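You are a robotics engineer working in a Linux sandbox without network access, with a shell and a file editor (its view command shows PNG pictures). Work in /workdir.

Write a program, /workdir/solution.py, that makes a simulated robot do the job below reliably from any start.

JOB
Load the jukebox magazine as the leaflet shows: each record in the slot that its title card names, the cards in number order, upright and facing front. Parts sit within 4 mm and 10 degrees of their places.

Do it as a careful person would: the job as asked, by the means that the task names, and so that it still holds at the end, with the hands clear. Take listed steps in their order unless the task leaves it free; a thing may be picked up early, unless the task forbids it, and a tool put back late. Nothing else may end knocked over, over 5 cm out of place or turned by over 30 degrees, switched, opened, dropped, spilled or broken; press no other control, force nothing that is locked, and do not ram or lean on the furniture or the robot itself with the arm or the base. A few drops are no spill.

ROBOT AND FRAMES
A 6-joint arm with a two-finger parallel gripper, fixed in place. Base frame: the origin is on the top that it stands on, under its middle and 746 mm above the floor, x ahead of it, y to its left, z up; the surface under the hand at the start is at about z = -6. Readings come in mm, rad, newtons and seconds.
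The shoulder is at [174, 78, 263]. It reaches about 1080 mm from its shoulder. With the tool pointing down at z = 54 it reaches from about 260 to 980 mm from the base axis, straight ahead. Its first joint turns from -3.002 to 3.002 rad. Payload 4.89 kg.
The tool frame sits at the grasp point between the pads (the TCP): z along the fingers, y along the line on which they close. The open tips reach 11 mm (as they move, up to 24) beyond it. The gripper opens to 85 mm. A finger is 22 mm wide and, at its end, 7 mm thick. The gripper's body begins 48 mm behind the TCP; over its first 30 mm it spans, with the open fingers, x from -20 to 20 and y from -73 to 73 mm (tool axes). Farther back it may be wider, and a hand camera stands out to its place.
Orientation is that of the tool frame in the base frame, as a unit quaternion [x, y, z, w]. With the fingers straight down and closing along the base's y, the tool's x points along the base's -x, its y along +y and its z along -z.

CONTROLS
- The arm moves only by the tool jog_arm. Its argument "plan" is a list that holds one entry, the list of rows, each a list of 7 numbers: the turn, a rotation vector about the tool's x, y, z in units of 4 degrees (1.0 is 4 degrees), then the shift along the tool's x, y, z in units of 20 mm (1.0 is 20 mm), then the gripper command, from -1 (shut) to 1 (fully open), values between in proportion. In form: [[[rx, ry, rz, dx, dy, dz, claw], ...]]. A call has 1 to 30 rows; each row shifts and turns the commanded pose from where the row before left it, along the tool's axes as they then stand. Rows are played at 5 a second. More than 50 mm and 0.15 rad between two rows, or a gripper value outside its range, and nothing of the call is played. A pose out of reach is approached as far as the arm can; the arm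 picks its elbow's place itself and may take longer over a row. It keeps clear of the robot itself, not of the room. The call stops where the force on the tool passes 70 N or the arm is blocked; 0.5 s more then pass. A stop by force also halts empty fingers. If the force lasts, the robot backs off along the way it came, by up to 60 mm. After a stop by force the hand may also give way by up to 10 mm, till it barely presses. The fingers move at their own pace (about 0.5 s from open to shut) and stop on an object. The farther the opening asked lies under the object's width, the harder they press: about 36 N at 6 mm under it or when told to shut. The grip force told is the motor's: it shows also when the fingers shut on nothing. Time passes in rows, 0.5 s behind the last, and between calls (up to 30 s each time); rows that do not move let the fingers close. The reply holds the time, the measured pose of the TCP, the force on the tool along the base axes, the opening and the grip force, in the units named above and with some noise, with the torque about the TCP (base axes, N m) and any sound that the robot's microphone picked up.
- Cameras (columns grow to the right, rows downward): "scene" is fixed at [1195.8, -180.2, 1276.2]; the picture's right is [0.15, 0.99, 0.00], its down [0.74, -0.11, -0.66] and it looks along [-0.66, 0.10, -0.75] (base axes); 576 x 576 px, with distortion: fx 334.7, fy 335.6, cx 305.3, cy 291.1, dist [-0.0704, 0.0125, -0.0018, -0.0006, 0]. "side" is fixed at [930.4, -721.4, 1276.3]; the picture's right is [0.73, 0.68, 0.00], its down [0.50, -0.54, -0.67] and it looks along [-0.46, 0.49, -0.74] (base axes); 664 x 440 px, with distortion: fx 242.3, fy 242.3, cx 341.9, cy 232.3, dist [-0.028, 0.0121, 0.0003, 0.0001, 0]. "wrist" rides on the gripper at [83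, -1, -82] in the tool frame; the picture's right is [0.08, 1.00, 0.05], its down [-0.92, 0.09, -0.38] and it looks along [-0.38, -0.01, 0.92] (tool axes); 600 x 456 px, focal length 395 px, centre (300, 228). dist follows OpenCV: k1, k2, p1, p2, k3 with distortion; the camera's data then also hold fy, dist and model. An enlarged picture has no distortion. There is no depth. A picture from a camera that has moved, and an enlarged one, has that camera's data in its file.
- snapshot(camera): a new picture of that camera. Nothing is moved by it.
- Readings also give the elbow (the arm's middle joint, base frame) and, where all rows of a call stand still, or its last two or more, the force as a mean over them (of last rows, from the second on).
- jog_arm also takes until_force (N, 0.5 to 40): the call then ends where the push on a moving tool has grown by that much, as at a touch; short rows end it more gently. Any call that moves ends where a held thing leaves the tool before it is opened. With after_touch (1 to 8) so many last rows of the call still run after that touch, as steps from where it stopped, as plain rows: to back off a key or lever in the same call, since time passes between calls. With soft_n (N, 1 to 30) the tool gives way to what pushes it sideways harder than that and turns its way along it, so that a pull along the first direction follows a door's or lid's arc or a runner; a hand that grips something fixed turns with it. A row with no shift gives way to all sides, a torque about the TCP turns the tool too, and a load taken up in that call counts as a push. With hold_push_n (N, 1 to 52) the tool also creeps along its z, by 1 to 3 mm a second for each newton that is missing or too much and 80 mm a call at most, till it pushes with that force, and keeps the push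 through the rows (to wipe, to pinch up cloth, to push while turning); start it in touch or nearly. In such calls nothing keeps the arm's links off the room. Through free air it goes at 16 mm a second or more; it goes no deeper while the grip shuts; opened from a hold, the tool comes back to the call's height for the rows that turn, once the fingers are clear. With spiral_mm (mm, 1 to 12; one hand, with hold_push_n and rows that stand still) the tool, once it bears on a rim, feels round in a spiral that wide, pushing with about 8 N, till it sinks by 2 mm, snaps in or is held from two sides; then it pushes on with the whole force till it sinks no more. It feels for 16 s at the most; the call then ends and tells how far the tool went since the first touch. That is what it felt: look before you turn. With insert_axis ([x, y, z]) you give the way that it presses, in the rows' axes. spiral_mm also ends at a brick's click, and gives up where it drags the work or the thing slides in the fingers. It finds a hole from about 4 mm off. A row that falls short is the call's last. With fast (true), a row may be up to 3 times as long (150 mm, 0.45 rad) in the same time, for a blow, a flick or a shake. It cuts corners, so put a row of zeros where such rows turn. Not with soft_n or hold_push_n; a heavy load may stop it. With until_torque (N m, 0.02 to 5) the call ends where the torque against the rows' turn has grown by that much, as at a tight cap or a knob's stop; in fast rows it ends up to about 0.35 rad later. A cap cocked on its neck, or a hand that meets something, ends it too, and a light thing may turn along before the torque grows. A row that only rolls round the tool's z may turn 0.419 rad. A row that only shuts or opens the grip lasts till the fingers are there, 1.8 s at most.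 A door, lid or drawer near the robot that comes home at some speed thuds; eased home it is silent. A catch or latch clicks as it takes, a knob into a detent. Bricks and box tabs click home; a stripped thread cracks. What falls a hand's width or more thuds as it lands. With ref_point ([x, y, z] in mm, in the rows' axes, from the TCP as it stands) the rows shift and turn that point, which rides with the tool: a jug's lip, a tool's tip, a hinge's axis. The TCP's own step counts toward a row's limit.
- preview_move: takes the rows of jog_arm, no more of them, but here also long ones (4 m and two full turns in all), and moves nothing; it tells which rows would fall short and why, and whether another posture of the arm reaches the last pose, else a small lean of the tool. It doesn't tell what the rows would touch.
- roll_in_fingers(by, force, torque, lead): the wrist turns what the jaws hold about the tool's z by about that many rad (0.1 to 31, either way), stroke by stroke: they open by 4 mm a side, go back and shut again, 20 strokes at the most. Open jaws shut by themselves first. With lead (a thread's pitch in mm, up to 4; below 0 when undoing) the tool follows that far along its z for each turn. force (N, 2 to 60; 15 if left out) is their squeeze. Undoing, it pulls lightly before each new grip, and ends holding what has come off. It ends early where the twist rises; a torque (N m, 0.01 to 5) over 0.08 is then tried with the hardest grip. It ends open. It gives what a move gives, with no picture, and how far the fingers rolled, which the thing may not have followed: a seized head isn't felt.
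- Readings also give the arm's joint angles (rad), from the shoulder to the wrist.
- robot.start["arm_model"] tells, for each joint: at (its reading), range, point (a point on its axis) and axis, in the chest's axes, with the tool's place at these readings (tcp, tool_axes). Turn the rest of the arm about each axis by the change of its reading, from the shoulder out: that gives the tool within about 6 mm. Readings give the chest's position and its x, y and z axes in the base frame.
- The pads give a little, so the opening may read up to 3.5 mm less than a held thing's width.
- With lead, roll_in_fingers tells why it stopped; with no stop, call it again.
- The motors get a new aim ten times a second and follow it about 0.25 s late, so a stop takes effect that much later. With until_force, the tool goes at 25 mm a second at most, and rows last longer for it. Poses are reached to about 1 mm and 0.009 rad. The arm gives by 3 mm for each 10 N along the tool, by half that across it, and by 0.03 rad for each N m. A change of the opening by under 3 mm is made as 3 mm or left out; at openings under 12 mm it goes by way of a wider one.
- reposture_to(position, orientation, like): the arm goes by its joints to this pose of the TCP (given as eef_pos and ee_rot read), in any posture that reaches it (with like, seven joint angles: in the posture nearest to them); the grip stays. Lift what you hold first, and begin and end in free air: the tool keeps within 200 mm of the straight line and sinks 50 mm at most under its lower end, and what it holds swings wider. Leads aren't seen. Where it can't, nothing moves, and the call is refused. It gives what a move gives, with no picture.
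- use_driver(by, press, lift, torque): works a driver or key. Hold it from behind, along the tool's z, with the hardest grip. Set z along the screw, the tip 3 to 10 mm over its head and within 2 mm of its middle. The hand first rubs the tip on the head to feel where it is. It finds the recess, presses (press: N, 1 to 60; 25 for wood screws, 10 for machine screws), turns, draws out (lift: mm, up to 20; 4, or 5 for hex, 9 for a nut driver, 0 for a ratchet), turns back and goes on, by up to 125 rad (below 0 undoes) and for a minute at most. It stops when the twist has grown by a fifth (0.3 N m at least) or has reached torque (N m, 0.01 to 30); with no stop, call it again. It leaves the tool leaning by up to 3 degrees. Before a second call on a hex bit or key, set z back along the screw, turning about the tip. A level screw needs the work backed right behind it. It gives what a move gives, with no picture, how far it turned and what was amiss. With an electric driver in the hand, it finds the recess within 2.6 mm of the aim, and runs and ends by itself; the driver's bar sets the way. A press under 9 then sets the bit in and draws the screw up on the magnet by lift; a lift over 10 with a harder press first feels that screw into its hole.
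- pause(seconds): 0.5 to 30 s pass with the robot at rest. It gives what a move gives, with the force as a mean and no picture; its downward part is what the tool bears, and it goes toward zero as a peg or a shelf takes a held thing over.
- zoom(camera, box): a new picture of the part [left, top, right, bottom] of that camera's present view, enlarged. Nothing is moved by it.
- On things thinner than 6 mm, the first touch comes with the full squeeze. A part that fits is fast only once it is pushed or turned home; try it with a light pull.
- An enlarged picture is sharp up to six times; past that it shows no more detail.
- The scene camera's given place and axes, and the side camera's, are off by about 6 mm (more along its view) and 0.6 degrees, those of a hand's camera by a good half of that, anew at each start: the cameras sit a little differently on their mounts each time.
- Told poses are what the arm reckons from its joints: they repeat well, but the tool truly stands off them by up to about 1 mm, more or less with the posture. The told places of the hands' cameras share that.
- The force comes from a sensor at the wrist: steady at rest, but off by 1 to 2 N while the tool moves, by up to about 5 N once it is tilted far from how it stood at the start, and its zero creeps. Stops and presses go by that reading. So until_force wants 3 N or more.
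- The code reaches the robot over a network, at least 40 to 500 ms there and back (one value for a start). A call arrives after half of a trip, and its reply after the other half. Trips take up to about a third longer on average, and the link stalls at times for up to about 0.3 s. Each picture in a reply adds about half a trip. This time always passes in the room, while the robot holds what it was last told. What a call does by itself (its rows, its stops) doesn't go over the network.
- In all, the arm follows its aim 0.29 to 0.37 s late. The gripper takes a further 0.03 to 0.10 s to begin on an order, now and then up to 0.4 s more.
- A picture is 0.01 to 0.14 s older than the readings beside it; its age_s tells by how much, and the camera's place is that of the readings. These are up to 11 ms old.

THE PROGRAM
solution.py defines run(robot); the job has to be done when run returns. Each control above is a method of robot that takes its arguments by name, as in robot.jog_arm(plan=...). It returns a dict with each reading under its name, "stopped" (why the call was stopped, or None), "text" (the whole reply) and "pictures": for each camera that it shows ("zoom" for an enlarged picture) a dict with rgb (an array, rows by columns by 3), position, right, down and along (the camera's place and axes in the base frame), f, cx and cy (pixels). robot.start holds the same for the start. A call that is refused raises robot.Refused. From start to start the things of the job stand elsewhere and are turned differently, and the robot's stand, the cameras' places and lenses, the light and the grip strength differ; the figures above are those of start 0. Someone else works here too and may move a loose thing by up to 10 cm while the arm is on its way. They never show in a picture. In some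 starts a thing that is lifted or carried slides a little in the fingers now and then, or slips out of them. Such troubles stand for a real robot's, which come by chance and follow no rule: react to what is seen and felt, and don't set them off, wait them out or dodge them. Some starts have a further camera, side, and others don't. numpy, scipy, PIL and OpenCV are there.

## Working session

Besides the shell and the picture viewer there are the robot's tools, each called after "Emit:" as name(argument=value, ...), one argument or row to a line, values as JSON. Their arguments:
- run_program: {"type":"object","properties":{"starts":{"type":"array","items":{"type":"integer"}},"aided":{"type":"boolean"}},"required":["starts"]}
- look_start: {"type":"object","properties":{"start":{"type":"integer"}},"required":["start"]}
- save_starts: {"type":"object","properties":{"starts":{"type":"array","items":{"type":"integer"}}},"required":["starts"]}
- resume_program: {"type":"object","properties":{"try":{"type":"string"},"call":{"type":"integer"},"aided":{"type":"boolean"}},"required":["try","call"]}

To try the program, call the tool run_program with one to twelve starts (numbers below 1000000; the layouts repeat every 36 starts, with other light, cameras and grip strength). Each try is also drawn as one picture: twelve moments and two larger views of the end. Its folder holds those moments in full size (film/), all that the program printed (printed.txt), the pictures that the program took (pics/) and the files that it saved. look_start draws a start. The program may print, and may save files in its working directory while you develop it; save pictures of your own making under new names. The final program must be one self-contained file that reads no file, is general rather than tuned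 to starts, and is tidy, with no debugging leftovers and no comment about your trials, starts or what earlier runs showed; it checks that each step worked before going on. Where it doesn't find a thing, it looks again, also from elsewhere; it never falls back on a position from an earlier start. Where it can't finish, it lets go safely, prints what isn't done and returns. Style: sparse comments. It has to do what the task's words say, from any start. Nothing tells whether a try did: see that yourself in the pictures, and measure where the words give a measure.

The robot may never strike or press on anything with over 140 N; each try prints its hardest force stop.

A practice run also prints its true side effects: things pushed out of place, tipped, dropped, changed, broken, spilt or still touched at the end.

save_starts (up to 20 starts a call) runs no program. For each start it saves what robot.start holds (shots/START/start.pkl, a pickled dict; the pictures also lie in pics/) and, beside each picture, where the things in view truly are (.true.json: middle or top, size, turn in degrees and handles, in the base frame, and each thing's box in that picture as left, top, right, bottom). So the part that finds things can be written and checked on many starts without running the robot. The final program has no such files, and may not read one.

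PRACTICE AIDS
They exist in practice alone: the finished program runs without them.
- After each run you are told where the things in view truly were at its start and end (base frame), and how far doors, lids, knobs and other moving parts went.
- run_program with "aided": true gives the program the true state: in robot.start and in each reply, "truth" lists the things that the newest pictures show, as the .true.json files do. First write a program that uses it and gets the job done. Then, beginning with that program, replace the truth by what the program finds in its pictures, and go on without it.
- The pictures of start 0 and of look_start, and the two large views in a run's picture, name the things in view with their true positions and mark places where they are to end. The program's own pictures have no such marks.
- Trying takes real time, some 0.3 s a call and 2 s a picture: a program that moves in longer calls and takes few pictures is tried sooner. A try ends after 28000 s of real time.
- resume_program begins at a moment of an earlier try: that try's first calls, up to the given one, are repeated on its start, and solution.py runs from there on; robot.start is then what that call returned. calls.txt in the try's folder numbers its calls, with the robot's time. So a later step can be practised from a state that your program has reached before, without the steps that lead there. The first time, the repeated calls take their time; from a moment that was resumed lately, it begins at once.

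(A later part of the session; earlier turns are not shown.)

```bash
cd /workdir && dev/build.sh && cat src/a_head.py src/m_arm.py src/p_site.py
```

```text
1603 solution.py
"""Loads the jukebox magazine: the records into their slots, then the title cards into the rails."""
from collections import namedtuple
from copy import deepcopy
from functools import lru_cache
from itertools import product

import cv2
import numpy as np
from scipy import ndimage
from scipy.optimize import least_squares, linear_sum_assignment
from scipy.spatial.transform import Rotation as Rot

UP = np.array([0.0, 0.0, 1.0])


class Trouble(Exception):
    """A step did not work."""


class Slip(Trouble):
    """The held part has left the fingers."""


class Lost(Trouble):
    """A part cannot be found or reached."""


def unit(v):
    return np.asarray(v, float) / np.linalg.norm(v, axis=-1, keepdims=True)


def wrap(angle):
    return (angle + np.pi) % (2 * np.pi) - np.pi


def about_z(angle):
    c, s = np.cos(angle), np.sin(angle)
    return np.array([[c, -s, 0], [s, c, 0], [0, 0, 1.0]])


def heading(v):
    return np.arctan2(v[1], v[0])


def grid(xs, ys, zs):
    return np.squeeze(np.stack(np.meshgrid(xs, ys, zs, indexing='ij'), -1)).astype(float)


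class Frame:
    """Place, axes and scale of a thing; calling it maps model points to the base frame."""

    def __init__(self, origin, axes, scale=1.0):
        self.origin, self.scale = np.array(origin, float), scale
        self.axes = axes if np.ndim(axes) else about_z(axes)
        self.yaw = heading(self.axes[:, 0])

    def __call__(self, *point):
        return self.origin + self.scale * np.squeeze(point) @ self.axes.T

    def __add__(self, shift):
        return Frame(self.origin + shift, self.axes, self.scale)

    def at_height(self, z):
        return self + (z - self.origin[2]) * UP

    def local(self, points):
        return (points - self.origin) @ self.axes / self.scale

    def turned(self, *rotation):
        return Frame(self.origin, self.axes @ Rot.from_rotvec(rotation).as_matrix(), self.scale)

    def carried(self, before, after):
        """Where this frame is once the frame that it rides on has moved."""
        turn = after.axes @ before.axes.T
        return Frame(after.origin + turn @ (self.origin - before.origin), turn @ self.axes, self.scale)


class View:
    """A picture with its camera; mount is the camera's offset from its told pose."""

    def __init__(self, picture, mount):
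        self.rgb = picture['rgb'].astype(np.float32)
        self.told = np.array(picture['position'], float)
        self.told_axes = Rot.from_matrix(np.column_stack([picture[k] for k in ('right', 'down', 'along')])).as_matrix()
        self.f, self.middle = picture['f'], np.array([picture['cx'], picture['cy']]) - 0.5
        self.remount(mount)

    def remount(self, mount):
        self.eye = self.told + self.told_axes @ mount[:3]
        self.axes = self.told_axes @ Rot.from_rotvec(mount[3:]).as_matrix()

    def project(self, points):
        d = (points - self.eye) @ self.axes
        return d[..., :2] / np.maximum(d[..., 2:], 1) * self.f + self.middle

    def on_plane(self, pixels, point, normal=UP):
        rays = np.insert((pixels - self.middle) / self.f, 2, 1, axis=-1) @ self.axes.T
        return self.eye + rays * ((point - self.eye) @ normal / (rays @ normal))[..., None]

    def pixel_size(self, point):
        return (point - self.eye) @ self.axes[:, 2] / self.f

    def at(self, pixels, image=None):
        """Interpolated values at these pixels, NaN outside the picture."""
        image = self.rgb if image is None else image
        flat = pixels.reshape(-1, 2).astype(np.float32)
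        padded = np.resize(flat, (len(flat) // 1024 + 1, 1024, 2))
        values = cv2.remap(image, padded, None, cv2.INTER_LINEAR, borderValue=(np.nan,) * 4)
        return values.reshape((-1,) + image.shape[2:])[:len(flat)].reshape(pixels.shape[:-1] + image.shape[2:])

    def without(self, obstacles):
        """A copy with these boxes blacked out."""
        view, corners = deepcopy(self), grid([-1, 1], [-1, 1], [-1, 1]).reshape(-1, 3)
        for box in obstacles:
            hull = cv2.convexHull(self.project(box[0] + corners @ box[1:]).round().astype(np.int32))
            cv2.fillConvexPoly(view.rgb, hull, 0)
            cv2.polylines(view.rgb, [hull], True, 0, 7)
        return view

    def sees(self, points, obstacles):
        """Which of the points are in the picture and not behind one of these boxes."""
        inverse = obstacles[:, 1:] / (obstacles[:, 1:] ** 2).sum(2, keepdims=True)
        start = np.einsum('bij,nbj->nbi', inverse, points[:, None] - obstacles[:, 0])
        way = np.einsum('bij,nj->nbi', inverse, unit(self.eye - points)) + 1e-12
        enter, leave = np.sort([(-1 - start) / way, (1 - start) / way], 0)
        return (enter.max(2, initial=2) > leave.min(2)).all(1) & np.isfinite(self.sample(points)[:, 0])

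    def sample(self, points, image=None):
        return self.at(self.project(points), image)


TIP = 24.0  # how far the shut fingers reach beyond the TCP
FOLDED, STRETCHED = 158.0, 812.0  # limits of the span from the shoulder to the first wrist joint
WRIST = (0, 0, -242)  # where the axes of the last two joints meet


def tool_axes(head, pitch=0.0, roll=0.0):
    """Fingers down, with the camera toward head; pitch leans the wrist to the camera's side."""
    return Rot.from_euler('ZYX', [head, pitch, np.pi + roll]).as_matrix()


def face_grasp(part, x, z, lean=0.0):
    """Tool pose with the fingertips on the two faces of a part, at this point of it."""
    axes = part.axes @ tool_axes(0, lean)
    return Frame(part(x, 0, z) - TIP * axes[:, 2], axes)


class Arm:
    def __init__(self, robot):
        self.robot = robot
        self.claw, self.held_width = 1.0, 0.0
        self.pivot = np.add(robot.start['arm_model']['point'][0], robot.start['chest position'])
        self.read(robot.start)
        self.aim = self.pose

    def read(self, reply):
        self.pose = Frame(reply['eef_pos'], Rot.from_quat(reply['ee_rot']).as_matrix())
        self.force = np.array(reply.get('mean force', reply['contact_force']), float)
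        self.width, self.squeeze, self.stopped = reply['grip_width'], reply['grip_force'], reply.get('stopped')
        if self.held_width and (self.width < self.held_width - 0.8 or 'left the tool' in str(self.stopped)):
            self.held_width, self.aim = 0.0, self.pose
            raise Slip('it slipped out of the fingers')

    def easy_head(self, pose):
        """The heading at which the last joint is in the middle of its range."""
        d = pose(WRIST) - self.pivot
        return np.pi + heading(d) - np.arcsin(min(1, 135 / np.hypot(d[0], d[1])))

    def forearm_end(self, pose):
        """The place and the axis of the first wrist joint with the tool at this pose."""
        axle = about_z(self.easy_head(pose)) @ [0, -1, 0]
        return pose(WRIST) + 100 * unit(np.cross(axle, pose.axes[:, 2])) - 127 * axle, axle

    def span(self, pose):
        return np.linalg.norm(self.forearm_end(pose)[0] - self.pivot)

    def overreach(self, pose):
        return max(self.span(pose) - STRETCHED, 0)

    def outward(self, pose):
        return unit((pose.origin - self.pivot) * [1, 1, 0])

    def drawn_in(self, pose):
        """The pose, shifted toward the base as far as the arm's length demands."""
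        return pose + -1.2 * self.overreach(pose) * self.outward(pose)

    def body(self, pose, opening):
        """Boxes round the hand, the wrist joints and the forearm with the tool at this pose."""
        wrist, axle = self.forearm_end(pose)
        span = wrist - self.pivot
        bend = np.arccos(np.clip((span @ span + 392 ** 2 - 425 ** 2) / (2 * 392 * np.linalg.norm(span)), -1, 1))
        along = Rot.from_rotvec(bend * axle).apply(-unit(span))
        forearm = Frame(wrist, np.column_stack([along, axle, np.cross(along, axle)]))
        return np.vstack([hand_boxes(pose, opening), boxes(forearm, (-70, 70, -65, 185, -60, 60), (0, 392, -55, 55, -55, 55))])

    def coordinates(self, pose):
        head, pitch, roll = Rot.from_matrix(pose.axes * [1, -1, -1]).as_euler('ZYX')
        easy = self.easy_head(pose)
        return np.r_[pose.origin, easy + wrap(head - easy), pitch, roll]

    def path(self, stops, step, turn=0.12):
        """The poses from the present aim through the stops, and the rows that lead to them."""
        poses, here = [self.aim], self.coordinates(self.aim)
        for there in map(self.coordinates, stops):
            way = there - here
            count = int(np.ceil(max(np.linalg.norm(way[:3]) / step, np.linalg.norm(way[3:]) / turn, 1)))
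            poses += [self.drawn_in(Frame(p[:3], tool_axes(*p[3:]))) for p in np.linspace(here, there, count + 1)[1:]]
            here = there
        rows = [[*Rot.from_matrix(a.axes.T @ b.axes).as_rotvec(degrees=True) / 4, *a.local(b.origin) / 20, self.claw]
                for a, b in zip(poses, poses[1:])]
        return poses[1:], np.array(rows).tolist()

    def reaches(self, *stops):
        if any(map(self.overreach, stops)):
            return False
        return 'would fall short' not in self.robot.preview_move(plan=[self.path(stops, 300, 0.8)[1]])['text']

    def travel(self, *stops, step=45.0, **options):
        """Goes through the poses in straight lines; tells whether the last was reached."""
        poses, rows = self.path(stops, step)
        for first in range(0, len(rows), 30):
            reply = self.robot.jog_arm(plan=[rows[first:first + 30]], **options)
            self.aim = poses[first:first + 30][-1]
            self.read(reply)
            twist = Rot.from_matrix(self.aim.axes.T @ self.pose.axes).magnitude()
            if self.stopped or np.linalg.norm(self.pose.origin - self.aim.origin) > 5 or twist > 0.04:
                self.aim = self.pose
                return False
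        return True

    def move(self, *stops, **options):
        if not self.travel(*stops, **options):
            raise Trouble(f'the arm did not get there ({self.stopped or "out of reach"})')

    def fly(self, pose):
        """Goes as near to a pose in free air as it can, swinging wide if the robot's own body is in the way."""
        if not self.travel(pose) and not self.stopped:
            wide = self.aim + 110 * self.outward(self.aim)
            self.travel(wide, Frame(wide.origin, pose.axes), pose)
        if self.stopped:
            raise Trouble(f'the arm was stopped ({self.stopped})')

    def rise(self, height):
        """Goes straight up to this height, leaning the wrist outward if the robot's own body is in the way."""
        if self.pose.origin[2] < height and not self.travel(self.aim.at_height(height), step=30):
            lean = Rot.from_rotvec(0.3 * np.cross(UP, self.outward(self.aim))).as_matrix()
            free = Frame(self.aim.origin + 100 * UP, lean @ tool_axes(self.aim.yaw))
            self.move(free, free.at_height(height), step=8, until_force=15)

    def rest(self):
        self.read(self.robot.pause(seconds=0.5))
        return self.force

    def settle(self):
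        """Rests in free air and takes the arm's standing error into account from here on."""
        self.rest()
        twist = Rot.from_matrix(self.aim.axes.T @ self.pose.axes).as_rotvec()
        self.aim = Frame((self.aim.origin + self.pose.origin) / 2, self.aim.axes @ Rot.from_rotvec(twist / 2).as_matrix())
        return self.force

    def touch(self, limit, force=4):
        """Feels its way toward a pose until something is met."""
        if self.travel(limit, step=1.5, until_force=force) or not self.stopped:
            raise Trouble('nothing was felt where something should be')
        return self.pose

    def lower(self, seat, margin):
        """Lowers the held part until it bears within margin of its seat, stepping aside as a chamfer pushes it."""
        free = self.settle()
        for attempt in range(6):
            height = self.touch(seat + -8 * UP).origin[2]
            if height - seat.origin[2] < margin:
                return True
            self.move(self.aim + -2.5 * UP)
            push = self.rest() - free
            if np.hypot(*push[:2]) > 1.0:
                seat += 0.8 * unit(push * [1, 1, 0])
            elif push[2] > 3:
                seat += (-1) ** attempt * (attempt + 1) * seat.axes[:, 1]
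            else:
                continue
            self.move(seat.at_height(height + 3))
        return False

    def open(self, opening):
        self.claw, self.held_width = min(opening / 42.5 - 1, 1), 0.0
        self.read(self.robot.jog_arm(plan=[[[0] * 6 + [self.claw]]]))

    def take(self, width, rise=0.0):
        """Closes the fingers gently on a part of this width; one that lies askew between them is lifted by rise to align it."""
        opening = width - 3 if width > 6 else 0
        self.open(opening)
        if rise:
            self.move(self.aim + rise * UP, step=5, until_force=15)
        felt = self.width
        if not opening + 1 < felt < min(width + 3, 1.85 * width):
            raise Trouble('the fingers did not close on it')
        if self.squeeze > 22 and not rise:
            self.open(max(felt - 1.6, 0.4))
        self.held_width = felt

    def withdraw(self):
        """Loosens the fingers and draws them back."""
        self.open(self.width + 7)
        self.travel(self.aim + -30 * self.aim.axes[:, 2], step=6, until_force=20)

COLOURS = {'red': 0.0, 'orange': 0.33, 'yellow': 0.78, 'green': 2.1, 'blue': -2.35, 'purple': -1.45}


def match_hues(parts, hues):
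    return linear_sum_assignment([[wrap(hue(part.colour) - other) ** 2 for other in hues] for part in parts])[1]


class Part:
    def __init__(self, name, frame, colour):
        self.name, self.frame, self.home, self.colour = name, frame, frame, colour
        self.number = self.place = self.grip = None
        self.done, self.known, self.printed = False, True, True


class Eyes:
    def __init__(self, robot, arm):
        self.robot, self.arm, self.mount = robot, arm, np.zeros(6)
        view = View(robot.start['pictures']['wrist'], self.mount)
        self.camera = Frame(arm.pose.local(view.eye), arm.pose.axes.T @ view.axes)
        self.f, self.size = view.f, np.array(view.rgb.shape[1::-1])

    def picture(self, target=None, span=None):
        """A picture from where the hand is, enlarged to span mm around the target."""
        self.arm.settle()
        middle = half = self.size / 2
        if span:
            d = self.camera.local(self.arm.pose.local(target))
            half = half * min(1, span * self.f / d[2] / self.size[1])
            middle = np.clip(middle + d[:2] / d[2] * self.f, half, self.size - half)
        reply = self.robot.zoom(camera='wrist', box=np.r_[middle - half, middle + half].tolist())
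        return View(reply['pictures']['zoom'], self.mount)

    def look(self, eye, target, head, span=None):
        sight, d = self.camera.axes @ [0, -0.12, 1], (target - eye) @ about_z(head)
        axes = tool_axes(head, np.arctan2(-d[0], -d[2]) - np.arctan2(-sight[0], sight[2]))
        self.arm.fly(Frame(eye - axes @ self.camera.origin, axes))
< truncated lines 344-358 >
...igin, frame.yaw)
        return self.eyes.look(level(eye), level(target), level.yaw + np.radians(head), span)

    def clear_view(self):
        """Takes the empty hand up and its fingers out of the picture."""
        self.arm.rise(self.magazine(0, 0, 200)[2])
        self.arm.open(85)

    def stand_clear(self):
        """Sets down whatever is still held and takes the hand away."""
        if self.arm.held_width:
            self.arm.travel(self.arm.aim.at_height(self.table), step=3, until_force=5)
            self.arm.withdraw()
        self.arm.rise(300)
        self.arm.open(85)

    def survey(self):
        for _ in range(3):
            self.cards = []
            try:
                self.find_magazine()
                self.survey_cards()
                self.survey_records()
                return
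            except Trouble as trouble:
                print(f'Looking again: {trouble}')
        raise Lost('the things of the job were not all found')

    def find_magazine(self):
        side, doubtful = np.sign(heading(self.arm.pose.origin) + 0.3), []
        for radius, azimuth in [(640, 0.6), (640, 0), (640, -0.6), (520, -1.2), (520, -0.3), (520, 0.3), (520, 1.2)]:
            self.arm.rise(420)
            spot = about_z(side * azimuth - 0.3) @ [radius, 0, 0]
            score, guess = guess_magazine(self.eyes.look(spot + 570 * UP, spot, heading(spot) + 0.15))
            if score <= 0.75:
                doubtful.append((score, guess))
            elif self.measure_magazine(guess):
                return
        for _, guess in sorted(doubtful, key=lambda entry: -entry[0])[:2]:
            self.arm.rise(420)
            if self.measure_magazine(guess_magazine(self.look(guess, (0, -60, 480), (0, 40, 0), -90))[1]):
                return
        raise Trouble('the magazine was not found')

    def measure_magazine(self, guess):
        sightings = []
        for eye, head, span in [((-60, -90, 340), -112, 240), ((0, -90, 330), 90, 240),
                                ((90, -100, 290), 0, 280), ((30, -210, 240), -82, 230)]:
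            view = self.look(guess, eye, (0, 0, 0), head, span)
            pixels = match_marks(view, guess, 60, 0.2, 10)
            if pixels is None and sightings:
                pixels = match_marks(view, guess, 10, 0.2, 7)
            if pixels is not None:
                sightings.append((view, pixels))
                guess = refit_magazine(view, pixels, guess)
            elif not sightings and head == 90:
                return False
        if len(sightings) < 3:
            return False
        if self.table is None:
            self.table = self.feel_table(Frame(guess(60, -130, 0), tool_axes(guess.yaw - 1.4)))
        self.magazine, self.eyes.mount, misfit = calibrate(sightings, guess, self.table)
        self.figures = strip_figures(sightings[-1][0], self.magazine)
        return misfit < 0.5

    def feel_table(self, pose):
        self.arm.open(0)
        self.arm.move(pose.at_height(150), pose.at_height(TIP + 20), step=25)
        height = self.arm.touch(pose.at_height(TIP - 30)).origin[2] - TIP
        self.arm.move(pose.at_height(150))
        self.arm.open(85)
        return height

    def survey_cards(self):
        magazine, scale = self.magazine, self.magazine.scale
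        area = magazine(grid(np.arange(150, 450, 2.0), np.arange(-200, 300, 1.5), CARD_HEIGHT))
        yaws, scores = magazine.yaw + np.radians(np.arange(-42, 43, 3)), []
        for eye, head, behind in [((280, -210, 270), -85, 0), ((330, -120, 330), -60, 0), ((300, 220, 360), 90, np.pi)]:
            view = self.look(magazine, eye, (280, 30, -30), head, 360)
            new = [frame for frame, score in find_cards(view, area, yaws + behind, scale, 6) if score > 0.7
                   and all(np.linalg.norm(frame.origin - card.frame.origin) > 25 for card in self.cards)]
            if new:
                middle = Frame(np.mean([frame.origin for frame in new], 0), new[0].yaw)
                views = [self.look(middle, (110, -170, 310), (0, 0, 0), -50, 230),
                         self.look(middle, (-40, -230, 290), (0, 0, 0), -95, 200)]
                for frame in new:
                    frame, support = fit_outline(views, CARD_STANDING, frame, [3, 3, 1, 0.03, 0.01, 0.03], (2, 1.5, 1))
                    if support > 0.55:
                        self.cards.append(Part('card', frame, card_colour(views, frame)))
                        scores.append(number_scores(views, frame, self.figures))
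            if len(self.cards) >= 6:
                break
        if len(self.cards) != 6:
            raise Trouble(f'{len(self.cards)} title cards were found instead of six')
        for card, score, slot in zip(self.cards, scores, linear_sum_assignment(scores, maximize=True)[1]):
            if score[slot] < 0.5:
                raise Trouble('the number on a title card cannot be read')
            card.number = slot + 1
        self.cards.sort(key=lambda card: card.number)
        for card, pocket, i in zip(self.cards, POCKETS, match_hues(self.cards, COLOURS.values())):
            card.place, card.name = Frame(pocket, 0.0), list(COLOURS)[i] + ' card'
        along = sum(card.home.axes[:, 0] * np.sign(card.home.axes[:, 0] @ magazine.axes[:, 0]) for card in self.cards)
        self.holder = Frame(np.mean([card.home.origin for card in self.cards], 0), heading(along), scale).at_height(self.table)

    def survey_records(self):
        for shift in (0, -70, 40):
            views = [self.look(self.magazine, (-50, shift - 110, 350), (-270, shift + 20, 60), -30, 430),
                     self.look(self.magazine, (-50, shift + 100, 350), (-270, shift + 20, 60), 20, 430)]
            found = [Part('record', frame, record_colour(views, frame))
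                     for frame, support in find_records(views, self.magazine) if support > 0.5]
            if len(found) == len(self.cards):
                break
        else:
            raise Trouble(f'{len(found)} records were found instead of six')
        self.records = [found[i] for i in match_hues(self.cards, [hue(record.colour) for record in found])]
        for record, card in zip(self.records, self.cards):
            record.name, record.number = card.name.replace('card', 'record'), card.number
            record.place = Frame(MARKS[card.number - 1] + [0, 85.8, RECORD_HEIGHT], -np.pi / 2)
        middle = np.mean([record.home.origin for record in found], 0)
        self.rack = Frame(middle, self.holder.axes, self.holder.scale).at_height(self.table)

    def seat(self, part):
        return Frame(self.magazine(part.place.origin), self.magazine.axes @ part.place.axes, self.magazine.scale)

    def whereabouts(self, part):
        return self.seat(part) if part.done else part.frame

    def follow_magazine(self, view):
        """Updates the magazine's place from a picture; tells whether the picture shows it."""
        for reach, turn, needed in [(130, 0.6, 10), (5, 0.04, 3)]:
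            pixels = match_marks(view, self.magazine, reach, turn, needed)
            if pixels is not None:
                self.magazine = refit_magazine(view, pixels, self.magazine)
                return True
        return False

    def refind_magazine(self, height=400):
        self.arm.rise(self.magazine(0, 0, 310)[2])
        for x in (0, 70, -70):
            if self.follow_magazine(self.look(self.magazine, (x, -190, height), (x, 0, 0), -90, 340)):
                return
            score, guess = guess_magazine(self.look(self.magazine, (x, -60, 500), (x, 40, 0), -90))
            if score > 0.6:
                self.magazine = Frame(guess.origin, guess.yaw, self.magazine.scale).at_height(self.magazine.origin[2])
        raise Trouble('the magazine was not found again')

    def see_magazine(self, eye, target, head, span):
        view = self.look(self.magazine, eye, target, head, span)
        if self.follow_magazine(view):
            return view
        self.refind_magazine()
        return self.look(self.magazine, eye, target, head, span)

    def obstacles(self, but):
        leaflet = Frame(self.magazine(0, 200, -MARK_HEIGHT), self.magazine.axes).turned(-0.55, 0, 0)
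        return np.vstack([boxes(self.holder, (-900, 900, -900, 900, -900, 0)), boxes(leaflet, (-330, 70, 0, 200, 0, 330)),
                          magazine_boxes(self.magazine), holder_boxes(self.holder), rack_boxes(self.rack)]
                         + [record_boxes(self.whereabouts(record)) for record in self.records if record is not but]
                         + [card_box(self.whereabouts(card)) for card in self.cards if card is not but])

    def check_record(self, record):
        x = record.place.origin[0]
        self.clear_view()
        view, seat = self.see_magazine((x / 2 + 130, -130, 320), (x / 2, 40, 50), -50, 300), self.seat(record)
        frame, support = fit_outline([view], RECORD_TOP, seat, [5, 5, 0.05, 0.005, 1e-4, 0.005], (6, 4, 2.5, 1.5))
        alike = likeness(view.sample(frame(0.96 * RECORD_TOP.points[10:-10])), record.colour).mean()
        record.done = support > max(0.45, 0.95 - alike) and (abs(seat.local(frame.origin)) < [5, 8, 4]).all()
        if record.done:
            record.frame = frame

    def inspect_record(self, record, guess, height):
        """The best fit of the record in pictures of the place guessed, as confidence and frame."""
        spot = Frame(guess.origin, self.magazine.yaw).at_height(max(guess.origin[2], self.table + 60))
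        views = [self.look(spot, (x, y, height), (0, 0, 0), head, 1.1 * height)
                 for x, y, head in [(200, 60, 15), (170, -120, -35), (20, -220, -80)]]
        taken = [self.whereabouts(other).origin for other in self.records if other is not record]
        guesses = search_record(views, record.colour, self.table, guess.scale, taken)[:4] + [guess]
        guesses += [record.home.turned(lean, 0, 0) + -80 * lean * record.home.axes[:, 1] for lean in (-0.05, 0, 0.05)]
        fits = [fit_record(views, record.colour, frame, self.obstacles(record)) for frame in guesses]
        return max((fit for fit in fits if np.linalg.norm(fit[1].origin - taken, axis=1).min() > 18),
                   key=lambda fit: fit[0], default=(0, guess))

    def locate_record(self, record):
        self.check_record(record)
        if record.done:
            return
        for area in [self.rack(30, 0, 0), self.magazine(0, 85, 0), self.magazine(-150, -220, 0), self.rack(-200, 0, 0),
                     self.rack(-150, -260, 0), self.holder(-60, -80, 0)]:
            confidence, frame = self.inspect_record(record, Frame(area, self.rack.axes, self.rack.scale), 400)
            if confidence > 0.25:
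                confidence, frame = self.inspect_record(record, frame, 330)
            if confidence > 0.55:
                record.frame = frame
                return
        raise Lost('it was not found again')

    def card_seated(self, card):
        seat = self.seat(card)
        turn = Rot.from_matrix(seat.axes.T @ card.frame.axes).as_rotvec() + [0.03, 0, 0]
        return card.printed and np.linalg.norm(card.frame.origin - seat.origin) < 3.5 and np.linalg.norm(turn) < 0.13

    def check_card(self, card):
        x = card.place.origin[0]
        self.clear_view()
        view = self.see_magazine((x / 2 + 110, -190, 240), (x / 2, -25, -10), -55, 200)
        slack = [3, 3, 0.3, 0.2, 0.02, 0.02]
        frame, support = fit_outline([view], CARD_STANDING, self.seat(card).turned(-0.07, 0, 0), slack, (2.5, 2, 1.5, 1))
        if support > 0.7:
            card.frame, card.printed = frame, print_seen([view], frame, self.obstacles(card)) > 0.12
        card.done = support > 0.7 and self.card_seated(card)

    def card_candidates(self, card, views, middle, reach):
        others = np.array([other.frame.origin for other in self.cards if other is not card])

        def allowed(points):
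            x, y, _ = self.magazine.local(points).T
            apart = np.linalg.norm(points[:, None] - others, axis=2).min(1) > 8
            return apart & ((y < 170) | (x > 150)) & (np.linalg.norm(points - middle, axis=1) < reach)

        found = search_card(views, card.colour, self.table, self.holder.scale, allowed)
        found = [(score, frame) for score, frame in found if score > 0.5 and allowed(frame.origin[None])[0]]
        return [frame for score, frame in found[:5] if score > found[0][0] - 0.08]

    def off_wood(self, view):
        """The picture without the things whose colour may be mistaken for a card's."""
        records = [record_boxes(self.whereabouts(record)) for record in self.records]
        return view.without(np.vstack([holder_boxes(self.holder), rack_boxes(self.rack), *records]))

    def inspect_card(self, card, spot):
        """The best fit of the card near a spot, as confidence, frame and whether its print was seen."""
        views = [self.look(Frame(spot, self.holder.yaw), eye, (0, 0, 0), head, 190)
                 for eye, head in [((-120, -10, 340), -90), ((20, -210, 280), -85), ((110, 90, 320), 40)]]
        images, obstacles = [vividness(view, card.colour) for view in views], self.obstacles(card)
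        guesses = [card.home] + [leaning(card.frame, angle) for angle in np.linspace(-0.36, 0.36, 13)]
        for some in (views, [self.off_wood(view) for view in views]):
            guesses += self.card_candidates(card, some, spot, 90)
        return max((fit_card(views, images, frame, obstacles) for frame in guesses), key=lambda fit: fit[0])

    def likely_spots(self, card):
        yield card.frame.origin
        for area in [card.frame.origin, self.holder(30, -150, 0), self.magazine(-40, -130, 0),
                     self.holder(170, 0, 0), self.magazine(-280, -160, 0)]:
            view = self.look(Frame(area, self.holder.yaw).at_height(self.table), (0, -150, 480), (0, 0, 0), -90)
            yield from (frame.origin for frame in self.card_candidates(card, [self.off_wood(view)], area, 400))
            yield from (self.holder(x, y, 0) for y in (-35, 35) for x in (-52, 52))

    def locate_card(self, card):
        self.clear_view()
        tried, fits = [], []
        for spot in self.likely_spots(card):
            if all(np.linalg.norm((spot - other)[:2]) > 35 for other in tried):
                tried.append(np.r_[spot[:2], self.table + 20])
                fits.append(self.inspect_card(card, tried[-1]))
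                if fits[-1][0] > max(0.6, 0.95 - 0.04 * len(tried)):
                    break
        confidence, frame, printed = max(fits, key=lambda fit: fit[0])
        if confidence < 0.6:
            raise Lost('it was not found again')
        if frame.origin[2] < self.table + 3.6:
            frame = frame.turned(*np.cross([0, np.sign(frame.axes[2, 1]), 0], frame.axes[2])).at_height(self.table + CARD[1] / 2)
        card.frame, card.printed = frame, printed
        self.see_magazine((110, -190, 300), (0, -25, -10), -55, 260)
        card.done = self.card_seated(card)
```

```bash
cd /workdir && cat src/q_job.py
```

```text
TRIES = 16
ROUNDS = 3

# A way to take a part: the tool's pose, the way it comes in, the opening before and after, for a grasp
# by the faces its grip (place along the rim, lean, depth), and the rise that aligns the part with the pads.
Grasp = namedtuple('Grasp', 'pose way opening width grip rise', defaults=(0, 0, None, 0))
Slide = namedtuple('Slide', 'merit pose way length pushed')
DEPTH = 16
OTHER_GRIPS = [(x, lean, depth) for depth in (DEPTH, 10, 6) for lean in (0, -0.35, 0.35, -0.7, 0.7, -1.05, 1.05)
               for x in (-13, 13, -26, 26)]
RIM_ANGLES = sorted(0.35 * np.arange(-8, 10), key=lambda angle: abs(angle - 0.2))


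def grip_pose(frame, grip):
    x, lean, depth = grip
    return face_grasp(frame, x, CARD[2] / 2 - depth / frame.scale, lean)


def by_faces(frame, grips, openings=(20, 10)):
    poses = [(grip_pose(frame, grip), grip) for grip in grips]
    return [Grasp(pose, pose.axes[:, 2], opening, CARD[1], grip) for opening in openings for pose, grip in poses]


def by_edges(frame, x, lean, spare, ease=0.0):
    """Fingertips beside the long edges of a card whose y points down; ease lets the hand stay more upright than the card."""
    slope = np.clip(np.arcsin(frame.axes[2, 2]), -ease, ease)
    level, width = frame.turned(np.pi / 2 - slope, 0, 0), frame.scale * (CARD[2] * np.cos(slope) + CARD[1] * abs(slope))
    axes = level.axes @ tool_axes(0, lean)
    corner = level(x, 0, CARD[1] / 2 - CARD[2] / 2 * abs(np.sin(slope)))
    pose = Frame(corner - axes @ [11 * np.sign(lean), 0, tip_reach(width + spare)], axes)
    return Grasp(pose, -level.axes[:, 2], width + spare, width, None)


def lying(frame):
    return [flip for flip in flipped(frame) if flip.axes[2, 1] < -0.4]


def any_grasps(frame):
    choices = product((0.15, 0.35), (12, 6), (0, -0.45), (0, 16, -16, 32, -32), lying(frame))
    grasps = [by_edges(flip, x, lean, spare, ease) for ease, spare, lean, x, flip in choices]
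    return grasps + [grasp for flip in flipped(frame) for grasp in by_faces(flip, OTHER_GRIPS)]


def by_rim(frame, angle=0.35, lean=0.0, depth=32, spare=24):
    """Fingers on a record's faces at this angle round its rim; lean keeps the hand steeper than the record."""
    square = face_grasp(frame.turned(0, angle, 0), 0, RECORD_RADIUS - depth / frame.scale)
    pivot = Frame(square(0, 0, TIP - depth / 2), square.axes)
    pose = square.carried(pivot, pivot.turned(lean * np.sign(square.axes[2, 1]), 0, 0))
    return Grasp(pose, square.axes[:, 2], spare + depth * np.tan(lean), RECORD_THICKNESS, (angle, lean, depth), 190 * lean)


def by_hole(frame, lean):
    """One fingertip in the hole of a record whose y points down, the other beside its rim; leaning, they hold by their corners."""
    level, width = frame.turned(np.pi / 2, 0, 0), 68 if lean else 71.5
    axes, opening = level.axes @ tool_axes(0, lean), frame.scale * width + 9
    pose = Frame(level(0, RECORD_RADIUS - width / 2, 2) - axes @ [10 * np.sign(lean), 0, tip_reach(opening)], axes)
    return Grasp(pose, -level.axes[:, 2], opening, frame.scale * width)


def from_above(grasps):
    return [grasp for grasp in grasps if grasp.pose.axes[2, 2] < -0.5]


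def sliding_poses(frame, way):
    """Poses of the shut fingers for sliding a card this way, and whether they are behind its edge or on its face."""
    normal, slope = frame.axes[:, 1], downhill(frame)
    along = way * abs(normal[2]) - UP * (way @ slope)
    edge = frame.origin - frame.scale * along / np.max(2 * abs(along @ frame.axes) / CARD + 1e-9)
    for lean, quarter in product((0, 0.3), (1, 3, 0, 2)):
        axes = Rot.from_rotvec(lean * np.cross(UP, way)).as_matrix() @ tool_axes(heading(way) + quarter * np.pi / 2)
        tip = TIP * axes[:, 2] - abs(axes[2, :2]) @ [11, 6.5] * UP
        for depth in (5, 2, -1):
            pose = Frame(edge - depth * UP - tip, axes)
            while clearance(hand_boxes(pose + -4 * UP, 0), card_box(frame)) < 4:
                pose += -way
            yield pose, True
        yield Frame(frame.origin + 8 * slope + (3 + 10 * np.linalg.norm(slope)) * UP - tip, axes), False


class Loader:
    """Takes and sets down parts of one kind; shape gives their boxes, and bands are pairs of points that bear their colour."""

    def __init__(self, site, shape, bands, standoff):
        self.site, self.arm, self.eyes = site, site.arm, site.eyes
        self.shape, self.bands, self.standoff, self.in_vain = shape, bands, standoff, []

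    def room(self, grasp, obstacles):
        if grasp.pose.axes[2, 2] > -0.05 or abs(wrap(grasp.pose.yaw - self.arm.easy_head(grasp.pose))) > 2.8:
            return -99
        if not grasp.grip and self.arm.span(grasp.pose) < FOLDED:
            return -99
        bodies = [self.arm.body(grasp.pose + -back * grasp.way, grasp.opening) for back in (0, 15, 45)]
        if grasp.grip:
            bodies.append(hand_boxes(grasp.pose, grasp.width))
        return clearance(np.vstack(bodies), obstacles)

    def failures(self, pose):
        return sum(np.linalg.norm(pose.origin - other.origin) < 18 and np.linalg.norm(pose.axes - other.axes) < 0.7
                   for other in self.in_vain)

    def choose(self, part, grasps):
        """The first of the grasps with ample room, else the one with the most; None if none will do."""
        obstacles = self.site.obstacles(part)
        rooms = [min(3, round(self.room(grasp, obstacles))) for grasp in grasps]
        for i in sorted(range(len(grasps)), key=lambda i: -rooms[i])[:40]:
            pose, way = grasps[i][:2]
            if rooms[i] >= 1 and self.arm.reaches(pose + -45 * way, pose + 5 * way):
                return grasps[i]
        return None

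    def glide(self, part, goal):
        """Goes over to a pose no higher than the hand, and the part if it is held, must."""
        arm, obstacles = self.arm, self.site.obstacles(part)

        def free(pose):
            held = [self.shape(part.frame.carried(arm.pose, pose))] if arm.held_width else []
            return clearance(np.vstack([arm.body(pose, arm.width), *held]), obstacles) > 12

        for height in goal.origin[2] + np.arange(0, 300, 15):
            stops = arm.aim.at_height(max(height, arm.aim.origin[2])), goal.at_height(height)
            if all(map(free, arm.path(stops, 20)[0][len(arm.path(stops[:1], 20)[0]) - 1:])):
                break
        start = arm.pose
        try:
            if not arm.travel(*stops, goal, step=20 if arm.held_width else 35):
                arm.move(goal, step=5, until_force=8)
        finally:
            if arm.held_width:
                part.frame = part.frame.carried(start, arm.pose)

    def take(self, part, grasp):
        arm = self.arm
        self.in_vain.append(grasp.pose)
        arm.open(grasp.opening)
        self.glide(part, grasp.pose + -self.standoff * grasp.way)
        bands = part.frame(self.bands[:, :, None] + grid(0, np.arange(-3, 3.1, 0.5), 0))
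        if likeness(self.eyes.picture().sample(bands), part.colour).max((1, 2)).mean() < 0.55:
            raise Trouble('it is no longer where it was')
        arm.move(grasp.pose + -(grasp.grip[2] + 4 if grasp.grip else 6) * grasp.way, step=5, until_force=8)
        arm.travel(grasp.pose + (0 if grasp.grip else 6) * grasp.way, step=4 if grasp.grip else 1.5, until_force=5)
        if (arm.pose.origin - grasp.pose.origin) @ grasp.way < (-3 if grasp.grip else 0):
            raise Trouble('a finger came down on something')
        arm.take(grasp.width, grasp.rise)
        part.grip, self.in_vain = grasp.grip, []
        part.frame += grasp.pose.axes[:, 1] * grasp.pose.local(arm.pose.origin)[1]

    def grab(self, part, grasps):
        """Takes the part in one of these ways; tells whether any had room."""
        grasp = self.choose(part, [grasp for grasp in from_above(grasps) if not self.failures(grasp.pose)])
        if grasp:
            self.take(part, grasp)
        return grasp is not None

    def set_down(self, part, frames):
        """Lets the held part go at the first of these places that has room."""
        arm = self.arm
        put = self.choose(part, [Grasp(arm.pose.carried(part.frame, frame) + 5 * UP, -UP, arm.width + 12) for frame in frames])
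        if put is None:
            raise Trouble('there is no room to set it down')
        self.glide(part, put.pose + 25 * UP)
        arm.settle()
        start = arm.pose
        arm.travel(put.pose + -3.5 * UP, step=2, until_force=4)
        part.frame = part.frame.carried(start, arm.pose)
        arm.open(put.opening)
        arm.travel(arm.aim + -35 * arm.aim.axes[:, 2], step=7)
        arm.move(Frame(arm.aim.origin + 110 * UP, tool_axes(put.pose.yaw, arm.coordinates(put.pose)[4] / 3.5)))


class RecordLoader(Loader):
    def __init__(self, site):
        super().__init__(site, record_boxes, RECORD_TOP.points[:, None] * [[0.98], [-0.98]], 75)
        self.parts, self.locate, self.check, self.rest = site.records, site.locate_record, site.check_record, []

    def rim_grasps(self, frame):
        """Grasps by the faces, first those from which the arm can lift straight up."""
        grips = product((0, 0.35, 0.65), (32, 22, 15, 10), (24, 12), RIM_ANGLES, flipped(frame)[::3])
        grasps = from_above(by_rim(flip, angle, lean, depth, spare) for lean, depth, spare, angle, flip in grips)
        return sorted(grasps, key=lambda grasp: self.arm.overreach(grasp.pose + 220 * UP))

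    def free_rest(self, record):
        """Frames of the record lying on the dividers of the magazine or the rack, with room at its overhanging rim."""
        site, obstacles = self.site, self.site.obstacles(record)
        for spot in [site.magazine(105, 70, 5)] + [site.rack(x + y / 4, y, 46) for x in (0, -40, 40) for y in (-80, 0, 80)]:
            frames = [Frame(spot, record.frame.yaw + turn, site.rack.scale).turned(np.pi / 2, 0, 0) for turn in range(6)]
            if clearance(record_boxes(frames[0] + 5 * UP), obstacles) > 0 and self.choose(record, self.rim_grasps(frames[0])):
                return [flip for frame in frames for flip in flipped(frame)[::2]]
        raise Lost('there is no room to get it upright')

    def fetch(self, record):
        """Takes the record by its faces, or one that lies flat by its hole and rim."""
        site, frame = self.site, record.frame
        self.arm.fly(by_rim(Frame(frame.origin, site.rack.axes)).pose.at_height(max(frame.origin[2], site.table + 100) + 180))
        if frame is record.home:
            self.take(record, by_rim(frame))
        elif not self.grab(record, self.rim_grasps(frame)):
            self.rest, leans = self.free_rest(record), (0,) if frame.origin[2] > site.table + 4 else (0.3, -0.3)
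            ways = product(lying(frame)[:1], leans, RIM_ANGLES)
            if not self.grab(record, [by_hole(flip.turned(0, angle, 0), lean) for flip, lean, angle in ways]):
                raise Lost('the fingers cannot get at it')

    def lift(self, record, *onward):
        """Lifts the record over the others, and carries it on at that height."""
        arm, seat = self.arm, self.site.seat(record)
        height = by_rim(seat, depth=record.grip[2]).pose.origin[2] + 2 * RECORD_RADIUS * seat.scale + 45
        start = [arm.aim + rise * UP for rise in (10, 25, 45, 70) if arm.aim.origin[2] + rise < height]
        arm.move(*start, *(pose.at_height(height) for pose in (arm.aim, *onward)), step=40)

    def put(self, record, frame):
        arm, seat = self.arm, by_rim(frame, depth=record.grip[2]).pose
        arm.move(seat.at_height(arm.aim.origin[2]), seat + 100 * UP, step=30)
        arm.travel(seat + 25 * UP, step=4, until_force=5)
        if not arm.lower(seat, 42):
            raise Trouble('it does not go into the slot')
        arm.open(9)
        arm.move(arm.aim + -45 * seat.axes[:, 2], step=15)

    def insert(self, record):
        site, magazine = self.site, self.site.magazine
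        self.lift(record, Frame(magazine(record.place.origin[0] / 2, -30, 0), tool_axes(magazine.yaw - np.pi / 2, 0.05)))
        if not site.follow_magazine(self.eyes.picture(magazine.origin, 260)):
            site.refind_magazine(490)
        self.put(record, site.seat(record))

    def put_away(self, record):
        if record.grip:
            self.lift(record)
            self.put(record, record.home)
        else:
            self.set_down(record, self.rest + [record.frame])


class CardLoader(Loader):
    def __init__(self, site):
        super().__init__(site, card_box, grid(np.arange(-38, 39, 4), 0, [18, -18]), 45)
        self.parts, self.locate, self.check, self.bench = site.cards, site.locate_card, site.check_card, None

    def vacant(self, frame, card):
        return clearance(card_box(frame), np.vstack([card_box(other.frame) for other in self.parts if other is not card])) > 0

    def free_bench(self, card):
        """The frame of a card that stands on a bare part of the table."""
        holder, things = self.site.holder, self.site.obstacles(card)[1:]
        frames = [Frame(holder(x, y, CARD[2] / 2), holder.axes, holder.scale) for x, y in [(0, -190), (-40, -260), (-160, -240)]]
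        return max(frames, key=lambda frame: min(30, round(clearance(card_box(frame), things))))

    def grips(self, card):
        """Grips with which the hand, which is wider than the rails, comes down between two records."""
        seat, records = self.site.seat(card), np.vstack([record_boxes(self.site.seat(record)) for record in self.site.records])
        grips = [(x, lean, DEPTH) for lean in sorted(np.arange(-8, 5) * 0.05, key=abs) for x in (CARD[0] / 6, -CARD[0] / 6)]
        room = {grip: min(6, clearance(hand_boxes(grip_pose(seat, grip), 10), records)) for grip in grips}
        return [grip for grip in sorted(grips, key=room.get, reverse=True) if room[grip] > max(room.values()) - 2]

    def fetch(self, card):
        """Takes the card upright, or brings a fallen card one step nearer to that."""
        if not self.vacant(self.site.seat(card), card):
            raise Lost('another card is in its pocket')
        frame, grips, self.bench = card.frame, self.grips(card), self.free_bench(card)
        self.arm.fly(Frame(frame.at_height(self.site.magazine(0, 0, 200)[2]).origin, tool_axes(self.bench.yaw, -0.2)))
        ends = flipped(frame)[1:2] if card.printed else lying(frame)
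        if card.printed and (self.grab(card, by_faces(frame, grips, (20,))) or self.grab(card, by_faces(frame, OTHER_GRIPS))):
            if card.grip not in grips or frame.axes[2, 2] < 0.97:
                self.regrip(card)
        elif self.grab(card, [by_edges(end, 26, 0, 12, 0.15) for end in ends if frame.origin[2] < self.site.table + 2]):
            self.stand(card)
        elif self.grab(card, any_grasps(frame)):
            self.lay(card)
        else:
            self.slide(card)

    def lay(self, card):
        """Lays the held card on the bare table, or lets it tip over there, face up if the hand allows."""
        frames = [self.bench.turned(0, 0, yaw).turned(*tilt * np.array(axis)).turned(side * np.pi / 2, 0, 0)
                  for side in (-1, 1) for yaw in (0, np.pi) for tilt in (0, 0.5, 1.0, 1.36)
                  for axis in ([1, 0, 0], [-1, 0, 0], [0, 1, 0], [0, -1, 0])]
        self.set_down(card, [frame.at_height(self.site.table + half_height(frame)) for frame in frames])

    def stand(self, card):
        """Stands a card that is held by its edges on end in a free pocket or slot, where its faces can be taken."""
        magazine, holder = self.site.magazine, self.site.holder
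        places = [(magazine, x + 12, y, z - CARD[2] / 2) for x, y, z in POCKETS[:2:-1]]
        places += [(holder, x, y, 7.7) for x, y in HOLDER_SLOTS]
        feet = [Frame(thing(*place), thing.axes, thing.scale).turned(-0.12, 0, 0) for thing, *place in places]
        frames = [Frame(foot(0, 0, CARD[0] / 2), foot.axes, foot.scale).turned(0, np.pi / 2, 0) for foot in feet]
        self.set_down(card, [flip for frame in frames if self.vacant(frame, card) for flip in flipped(frame)])

    def slides(self, card):
        """Ways to slide the card off what it leans on, or to where the fingers fit beside it."""
        frame, obstacles = min(flipped(card.frame), key=lambda flip: flip.axes[2, 1]), self.site.obstacles(card)
        slope, wedged = np.linalg.norm(downhill(frame)), min(0, clearance(card_box(frame, 2), obstacles)) - 1
        ways = [(thing.yaw + quarter * np.pi / 2, 30) for thing in (self.site.holder, self.site.magazine) for quarter in range(4)]
        for yaw, least in ways + [(heading(downhill(frame)), 10)] * int(slope > 0.2):
            way, merits = about_z(yaw)[:, 0], {}
            for length in range(0, 200, 10):
                there = frame + length * way
                if clearance(card_box(there, 2), obstacles) < wedged:
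                    break
                room = max(clearance(card_box(there), obstacles[1:]) - 30,
                           *(self.room(by_edges(there + 3 * UP, x, 0, 24, 0.35), obstacles) for x in (-16, 16)))
                merits[length] = (min(room, 3) - length / 200 if room > 0 else length / 200 - 9) - least / 4
                if room >= 3 and length >= 40:
                    break
            for pose, pushed in sliding_poses(frame, way):
                depth = (frame.origin - pose(0, 0, TIP))[2]
                worth = 7 * pushed - 20 * self.failures(Frame(pose.origin, yaw)) - pose.axes[2, 2] + depth / 30
                room = min(5, self.room(Grasp(pose, -UP), obstacles))
                for length, merit in merits.items():
                    room = min(room, self.room(Grasp(pose + (length + 4) * way, -UP), obstacles))
                    if room < 1:
                        break
                    if length >= least:
                        yield Slide(merit + worth + room / 50, pose, way, length, pushed)

    def slide(self, card):
        """Pushes the card by its edge or draws it under a fingertip, a little downhill so that it comes to lie flat."""
        arm, slide = self.arm, max(self.slides(card), key=lambda slide: slide.merit, default=None)
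        if slide is None:
            raise Lost('the fingers cannot get at it')
        _, pose, way, length, pushed = slide
        across = np.cross(UP, way)
        aside = across * np.clip(25 * across @ downhill(card.frame), -7, 7)
        self.in_vain.append(Frame(pose.origin, heading(way)))
        arm.open(0)
        self.glide(card, pose + 45 * UP)
        arm.travel(pose + 10 * UP, step=4, until_force=5)
        if pushed:
            arm.travel(pose + -4 * UP, step=1.5, until_force=4)
            start = arm.aim + 0.5 * UP
            arm.travel(start, start + aside + (length + 4) * way, step=4, until_force=10)
        else:
            start, stops = arm.touch(pose + -25 * UP), np.r_[0:min(length, 20), min(length, 20):length:10j]
            arm.travel(*(start + stop * way + min(stop / 20, 1) * aside for stop in stops), until_force=20, hold_push_n=8)
            arm.aim = arm.pose
        card.frame += (arm.pose.origin - start.origin) * [1, 1, 0]

    def end_offset(self, view, card, frame):
        """How far the card's end on the camera's side is from that of this frame, along and across the card."""
        corner = min(grid(CARD[0] / 2 - 1, 0, [-CARD[2] / 2, CARD[2] / 2]), key=lambda corner: view.project(frame(corner))[1])
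        xs, ys = np.arange(-14, 14, 0.2), np.arange(-6, 6.1, 0.2)
        colours, own = tint(np.nan_to_num(view.sample(frame(corner + grid(xs, ys, 0))))), tint(card.colour)
        colours = colours @ unit(own - own.mean())
        colours = np.maximum(colours - np.percentile(colours, 30, axis=1, keepdims=True), 0)
        amount = ndimage.gaussian_filter1d(colours.sum(1), 1.5)
        end = np.cumprod(amount > amount.min() + 0.15 * max(np.ptp(amount), 10 * np.ptp(own))).sum()
        profile = colours[max(end - 20, 0):end + 1].sum(0) ** 2 + 1e-9
        return np.array([xs[end], profile @ ys / profile.sum(), 0])

    def regrip(self, card):
        """Stands the card on the table, which levels it, and shifts the loosened fingers to the right grip."""
        arm, stand = self.arm, grip_pose(self.bench, card.grip)
        self.glide(card, stand + 28 * UP)
        arm.touch(stand + -8 * UP, 12)
        arm.open(8)
        arm.travel(stand, step=3, until_force=8)
        along = self.end_offset(self.eyes.picture(), card, self.bench)[0]
        card.grip, card.frame = self.grips(card)[0], self.bench + along * self.bench.axes[:, 0]
        arm.move(grip_pose(card.frame, card.grip), step=4, until_force=8)
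        arm.take(CARD[1])

    def insert(self, card):
        site, arm, magazine = self.site, self.arm, self.site.magazine
        height = grip_pose(self.bench.at_height(site.holder(0, 0, 85)[2]), card.grip).origin[2]
        axes = tool_axes(magazine.yaw, card.grip[1])
        out = Frame(magazine(magazine.local(arm.aim.origin)[0], -125, 0), axes)
        station = Frame(magazine(10, -125, 0), tool_axes(magazine.yaw, 0, 0.27))
        arm.move(arm.aim + 8 * UP, arm.aim + 20 * UP, *(pose.at_height(height) for pose in (arm.aim, out, station)), step=35)
        if not site.follow_magazine(self.eyes.picture()):
            site.refind_magazine()
            station = Frame(site.magazine(0, -125, 310), axes)
            arm.move(station, station.at_height(height))
        hover = grip_pose(site.seat(card), card.grip).at_height(height)
        before = hover + -50 * site.magazine.axes[:, 1]
        arm.move(before, hover, step=25)
        view = self.eyes.picture()
        site.follow_magazine(view)
        seat = grip_pose(site.seat(card), card.grip)
        offset = self.end_offset(view, card, site.seat(card).carried(seat, arm.pose))
        if abs(offset[0]) < 4:
            seat += site.magazine.axes @ (offset * [-0.6, -1, 0])
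            arm.travel(seat + 15 * UP, step=4, until_force=5)
            if arm.lower(seat, 3.5):
                # On its way out the front finger tips the card against the pocket's back wall.
                arm.open(9)
                arm.move(*(arm.aim + site.magazine.axes @ [0, y, z] for y, z in [(1, 8), (5.5, 10), (5.5, 24)]), step=5)
                return
        arm.move(hover, before, step=20)
        card.frame = site.seat(card).carried(seat, arm.pose)
        self.regrip(card)
        raise Trouble('it had shifted in the fingers')

    put_away = lay


def load(loader, part):
    """Works on a part until it is seen in its place; tells whether it had to be handled."""
    arm, handled = loader.arm, False
    for _ in range(TRIES):
        try:
            if part.done:
                loader.check(part)
            if not (part.done or part.known or arm.held_width):
                loader.locate(part)
            part.known = False
            if not (part.done or arm.held_width):
                handled = True
                loader.site.clear_view()
                loader.fetch(part)
            if arm.held_width > 10:
                loader.put_away(part)
            elif arm.held_width:
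                loader.insert(part)
                loader.check(part)
            if part.done:
                break
        except Lost as trouble:
            print(f'{part.name}: {trouble}')
            break
        except (Trouble, ValueError, arm.robot.Refused) as trouble:
            print(f'{part.name}: {trouble}')
            if isinstance(trouble, Slip):
                part.frame += (arm.pose.origin - part.frame.origin) * [1, 1, 0]
            if not arm.held_width:
                arm.withdraw()
    if arm.held_width:
        loader.put_away(part)
    return handled


def run(robot):
    site = Site(robot)
    try:
        site.survey()
        steps = [(loader, part) for loader in (RecordLoader(site), CardLoader(site)) for part in loader.parts]
        for _ in range(ROUNDS):
            if not any([load(loader, part) for loader, part in steps]):
                break
    except (Trouble, ValueError, robot.Refused) as trouble:
        print(f'The job is not finished: {trouble}')
    for part in site.records + site.cards:
        if not part.done:
            print(f'Not done: the {part.name} is not in its place')
    try:
        site.stand_clear()
    except (Trouble, robot.Refused) as trouble:
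        print(f'The hand is not clear: {trouble}')
```

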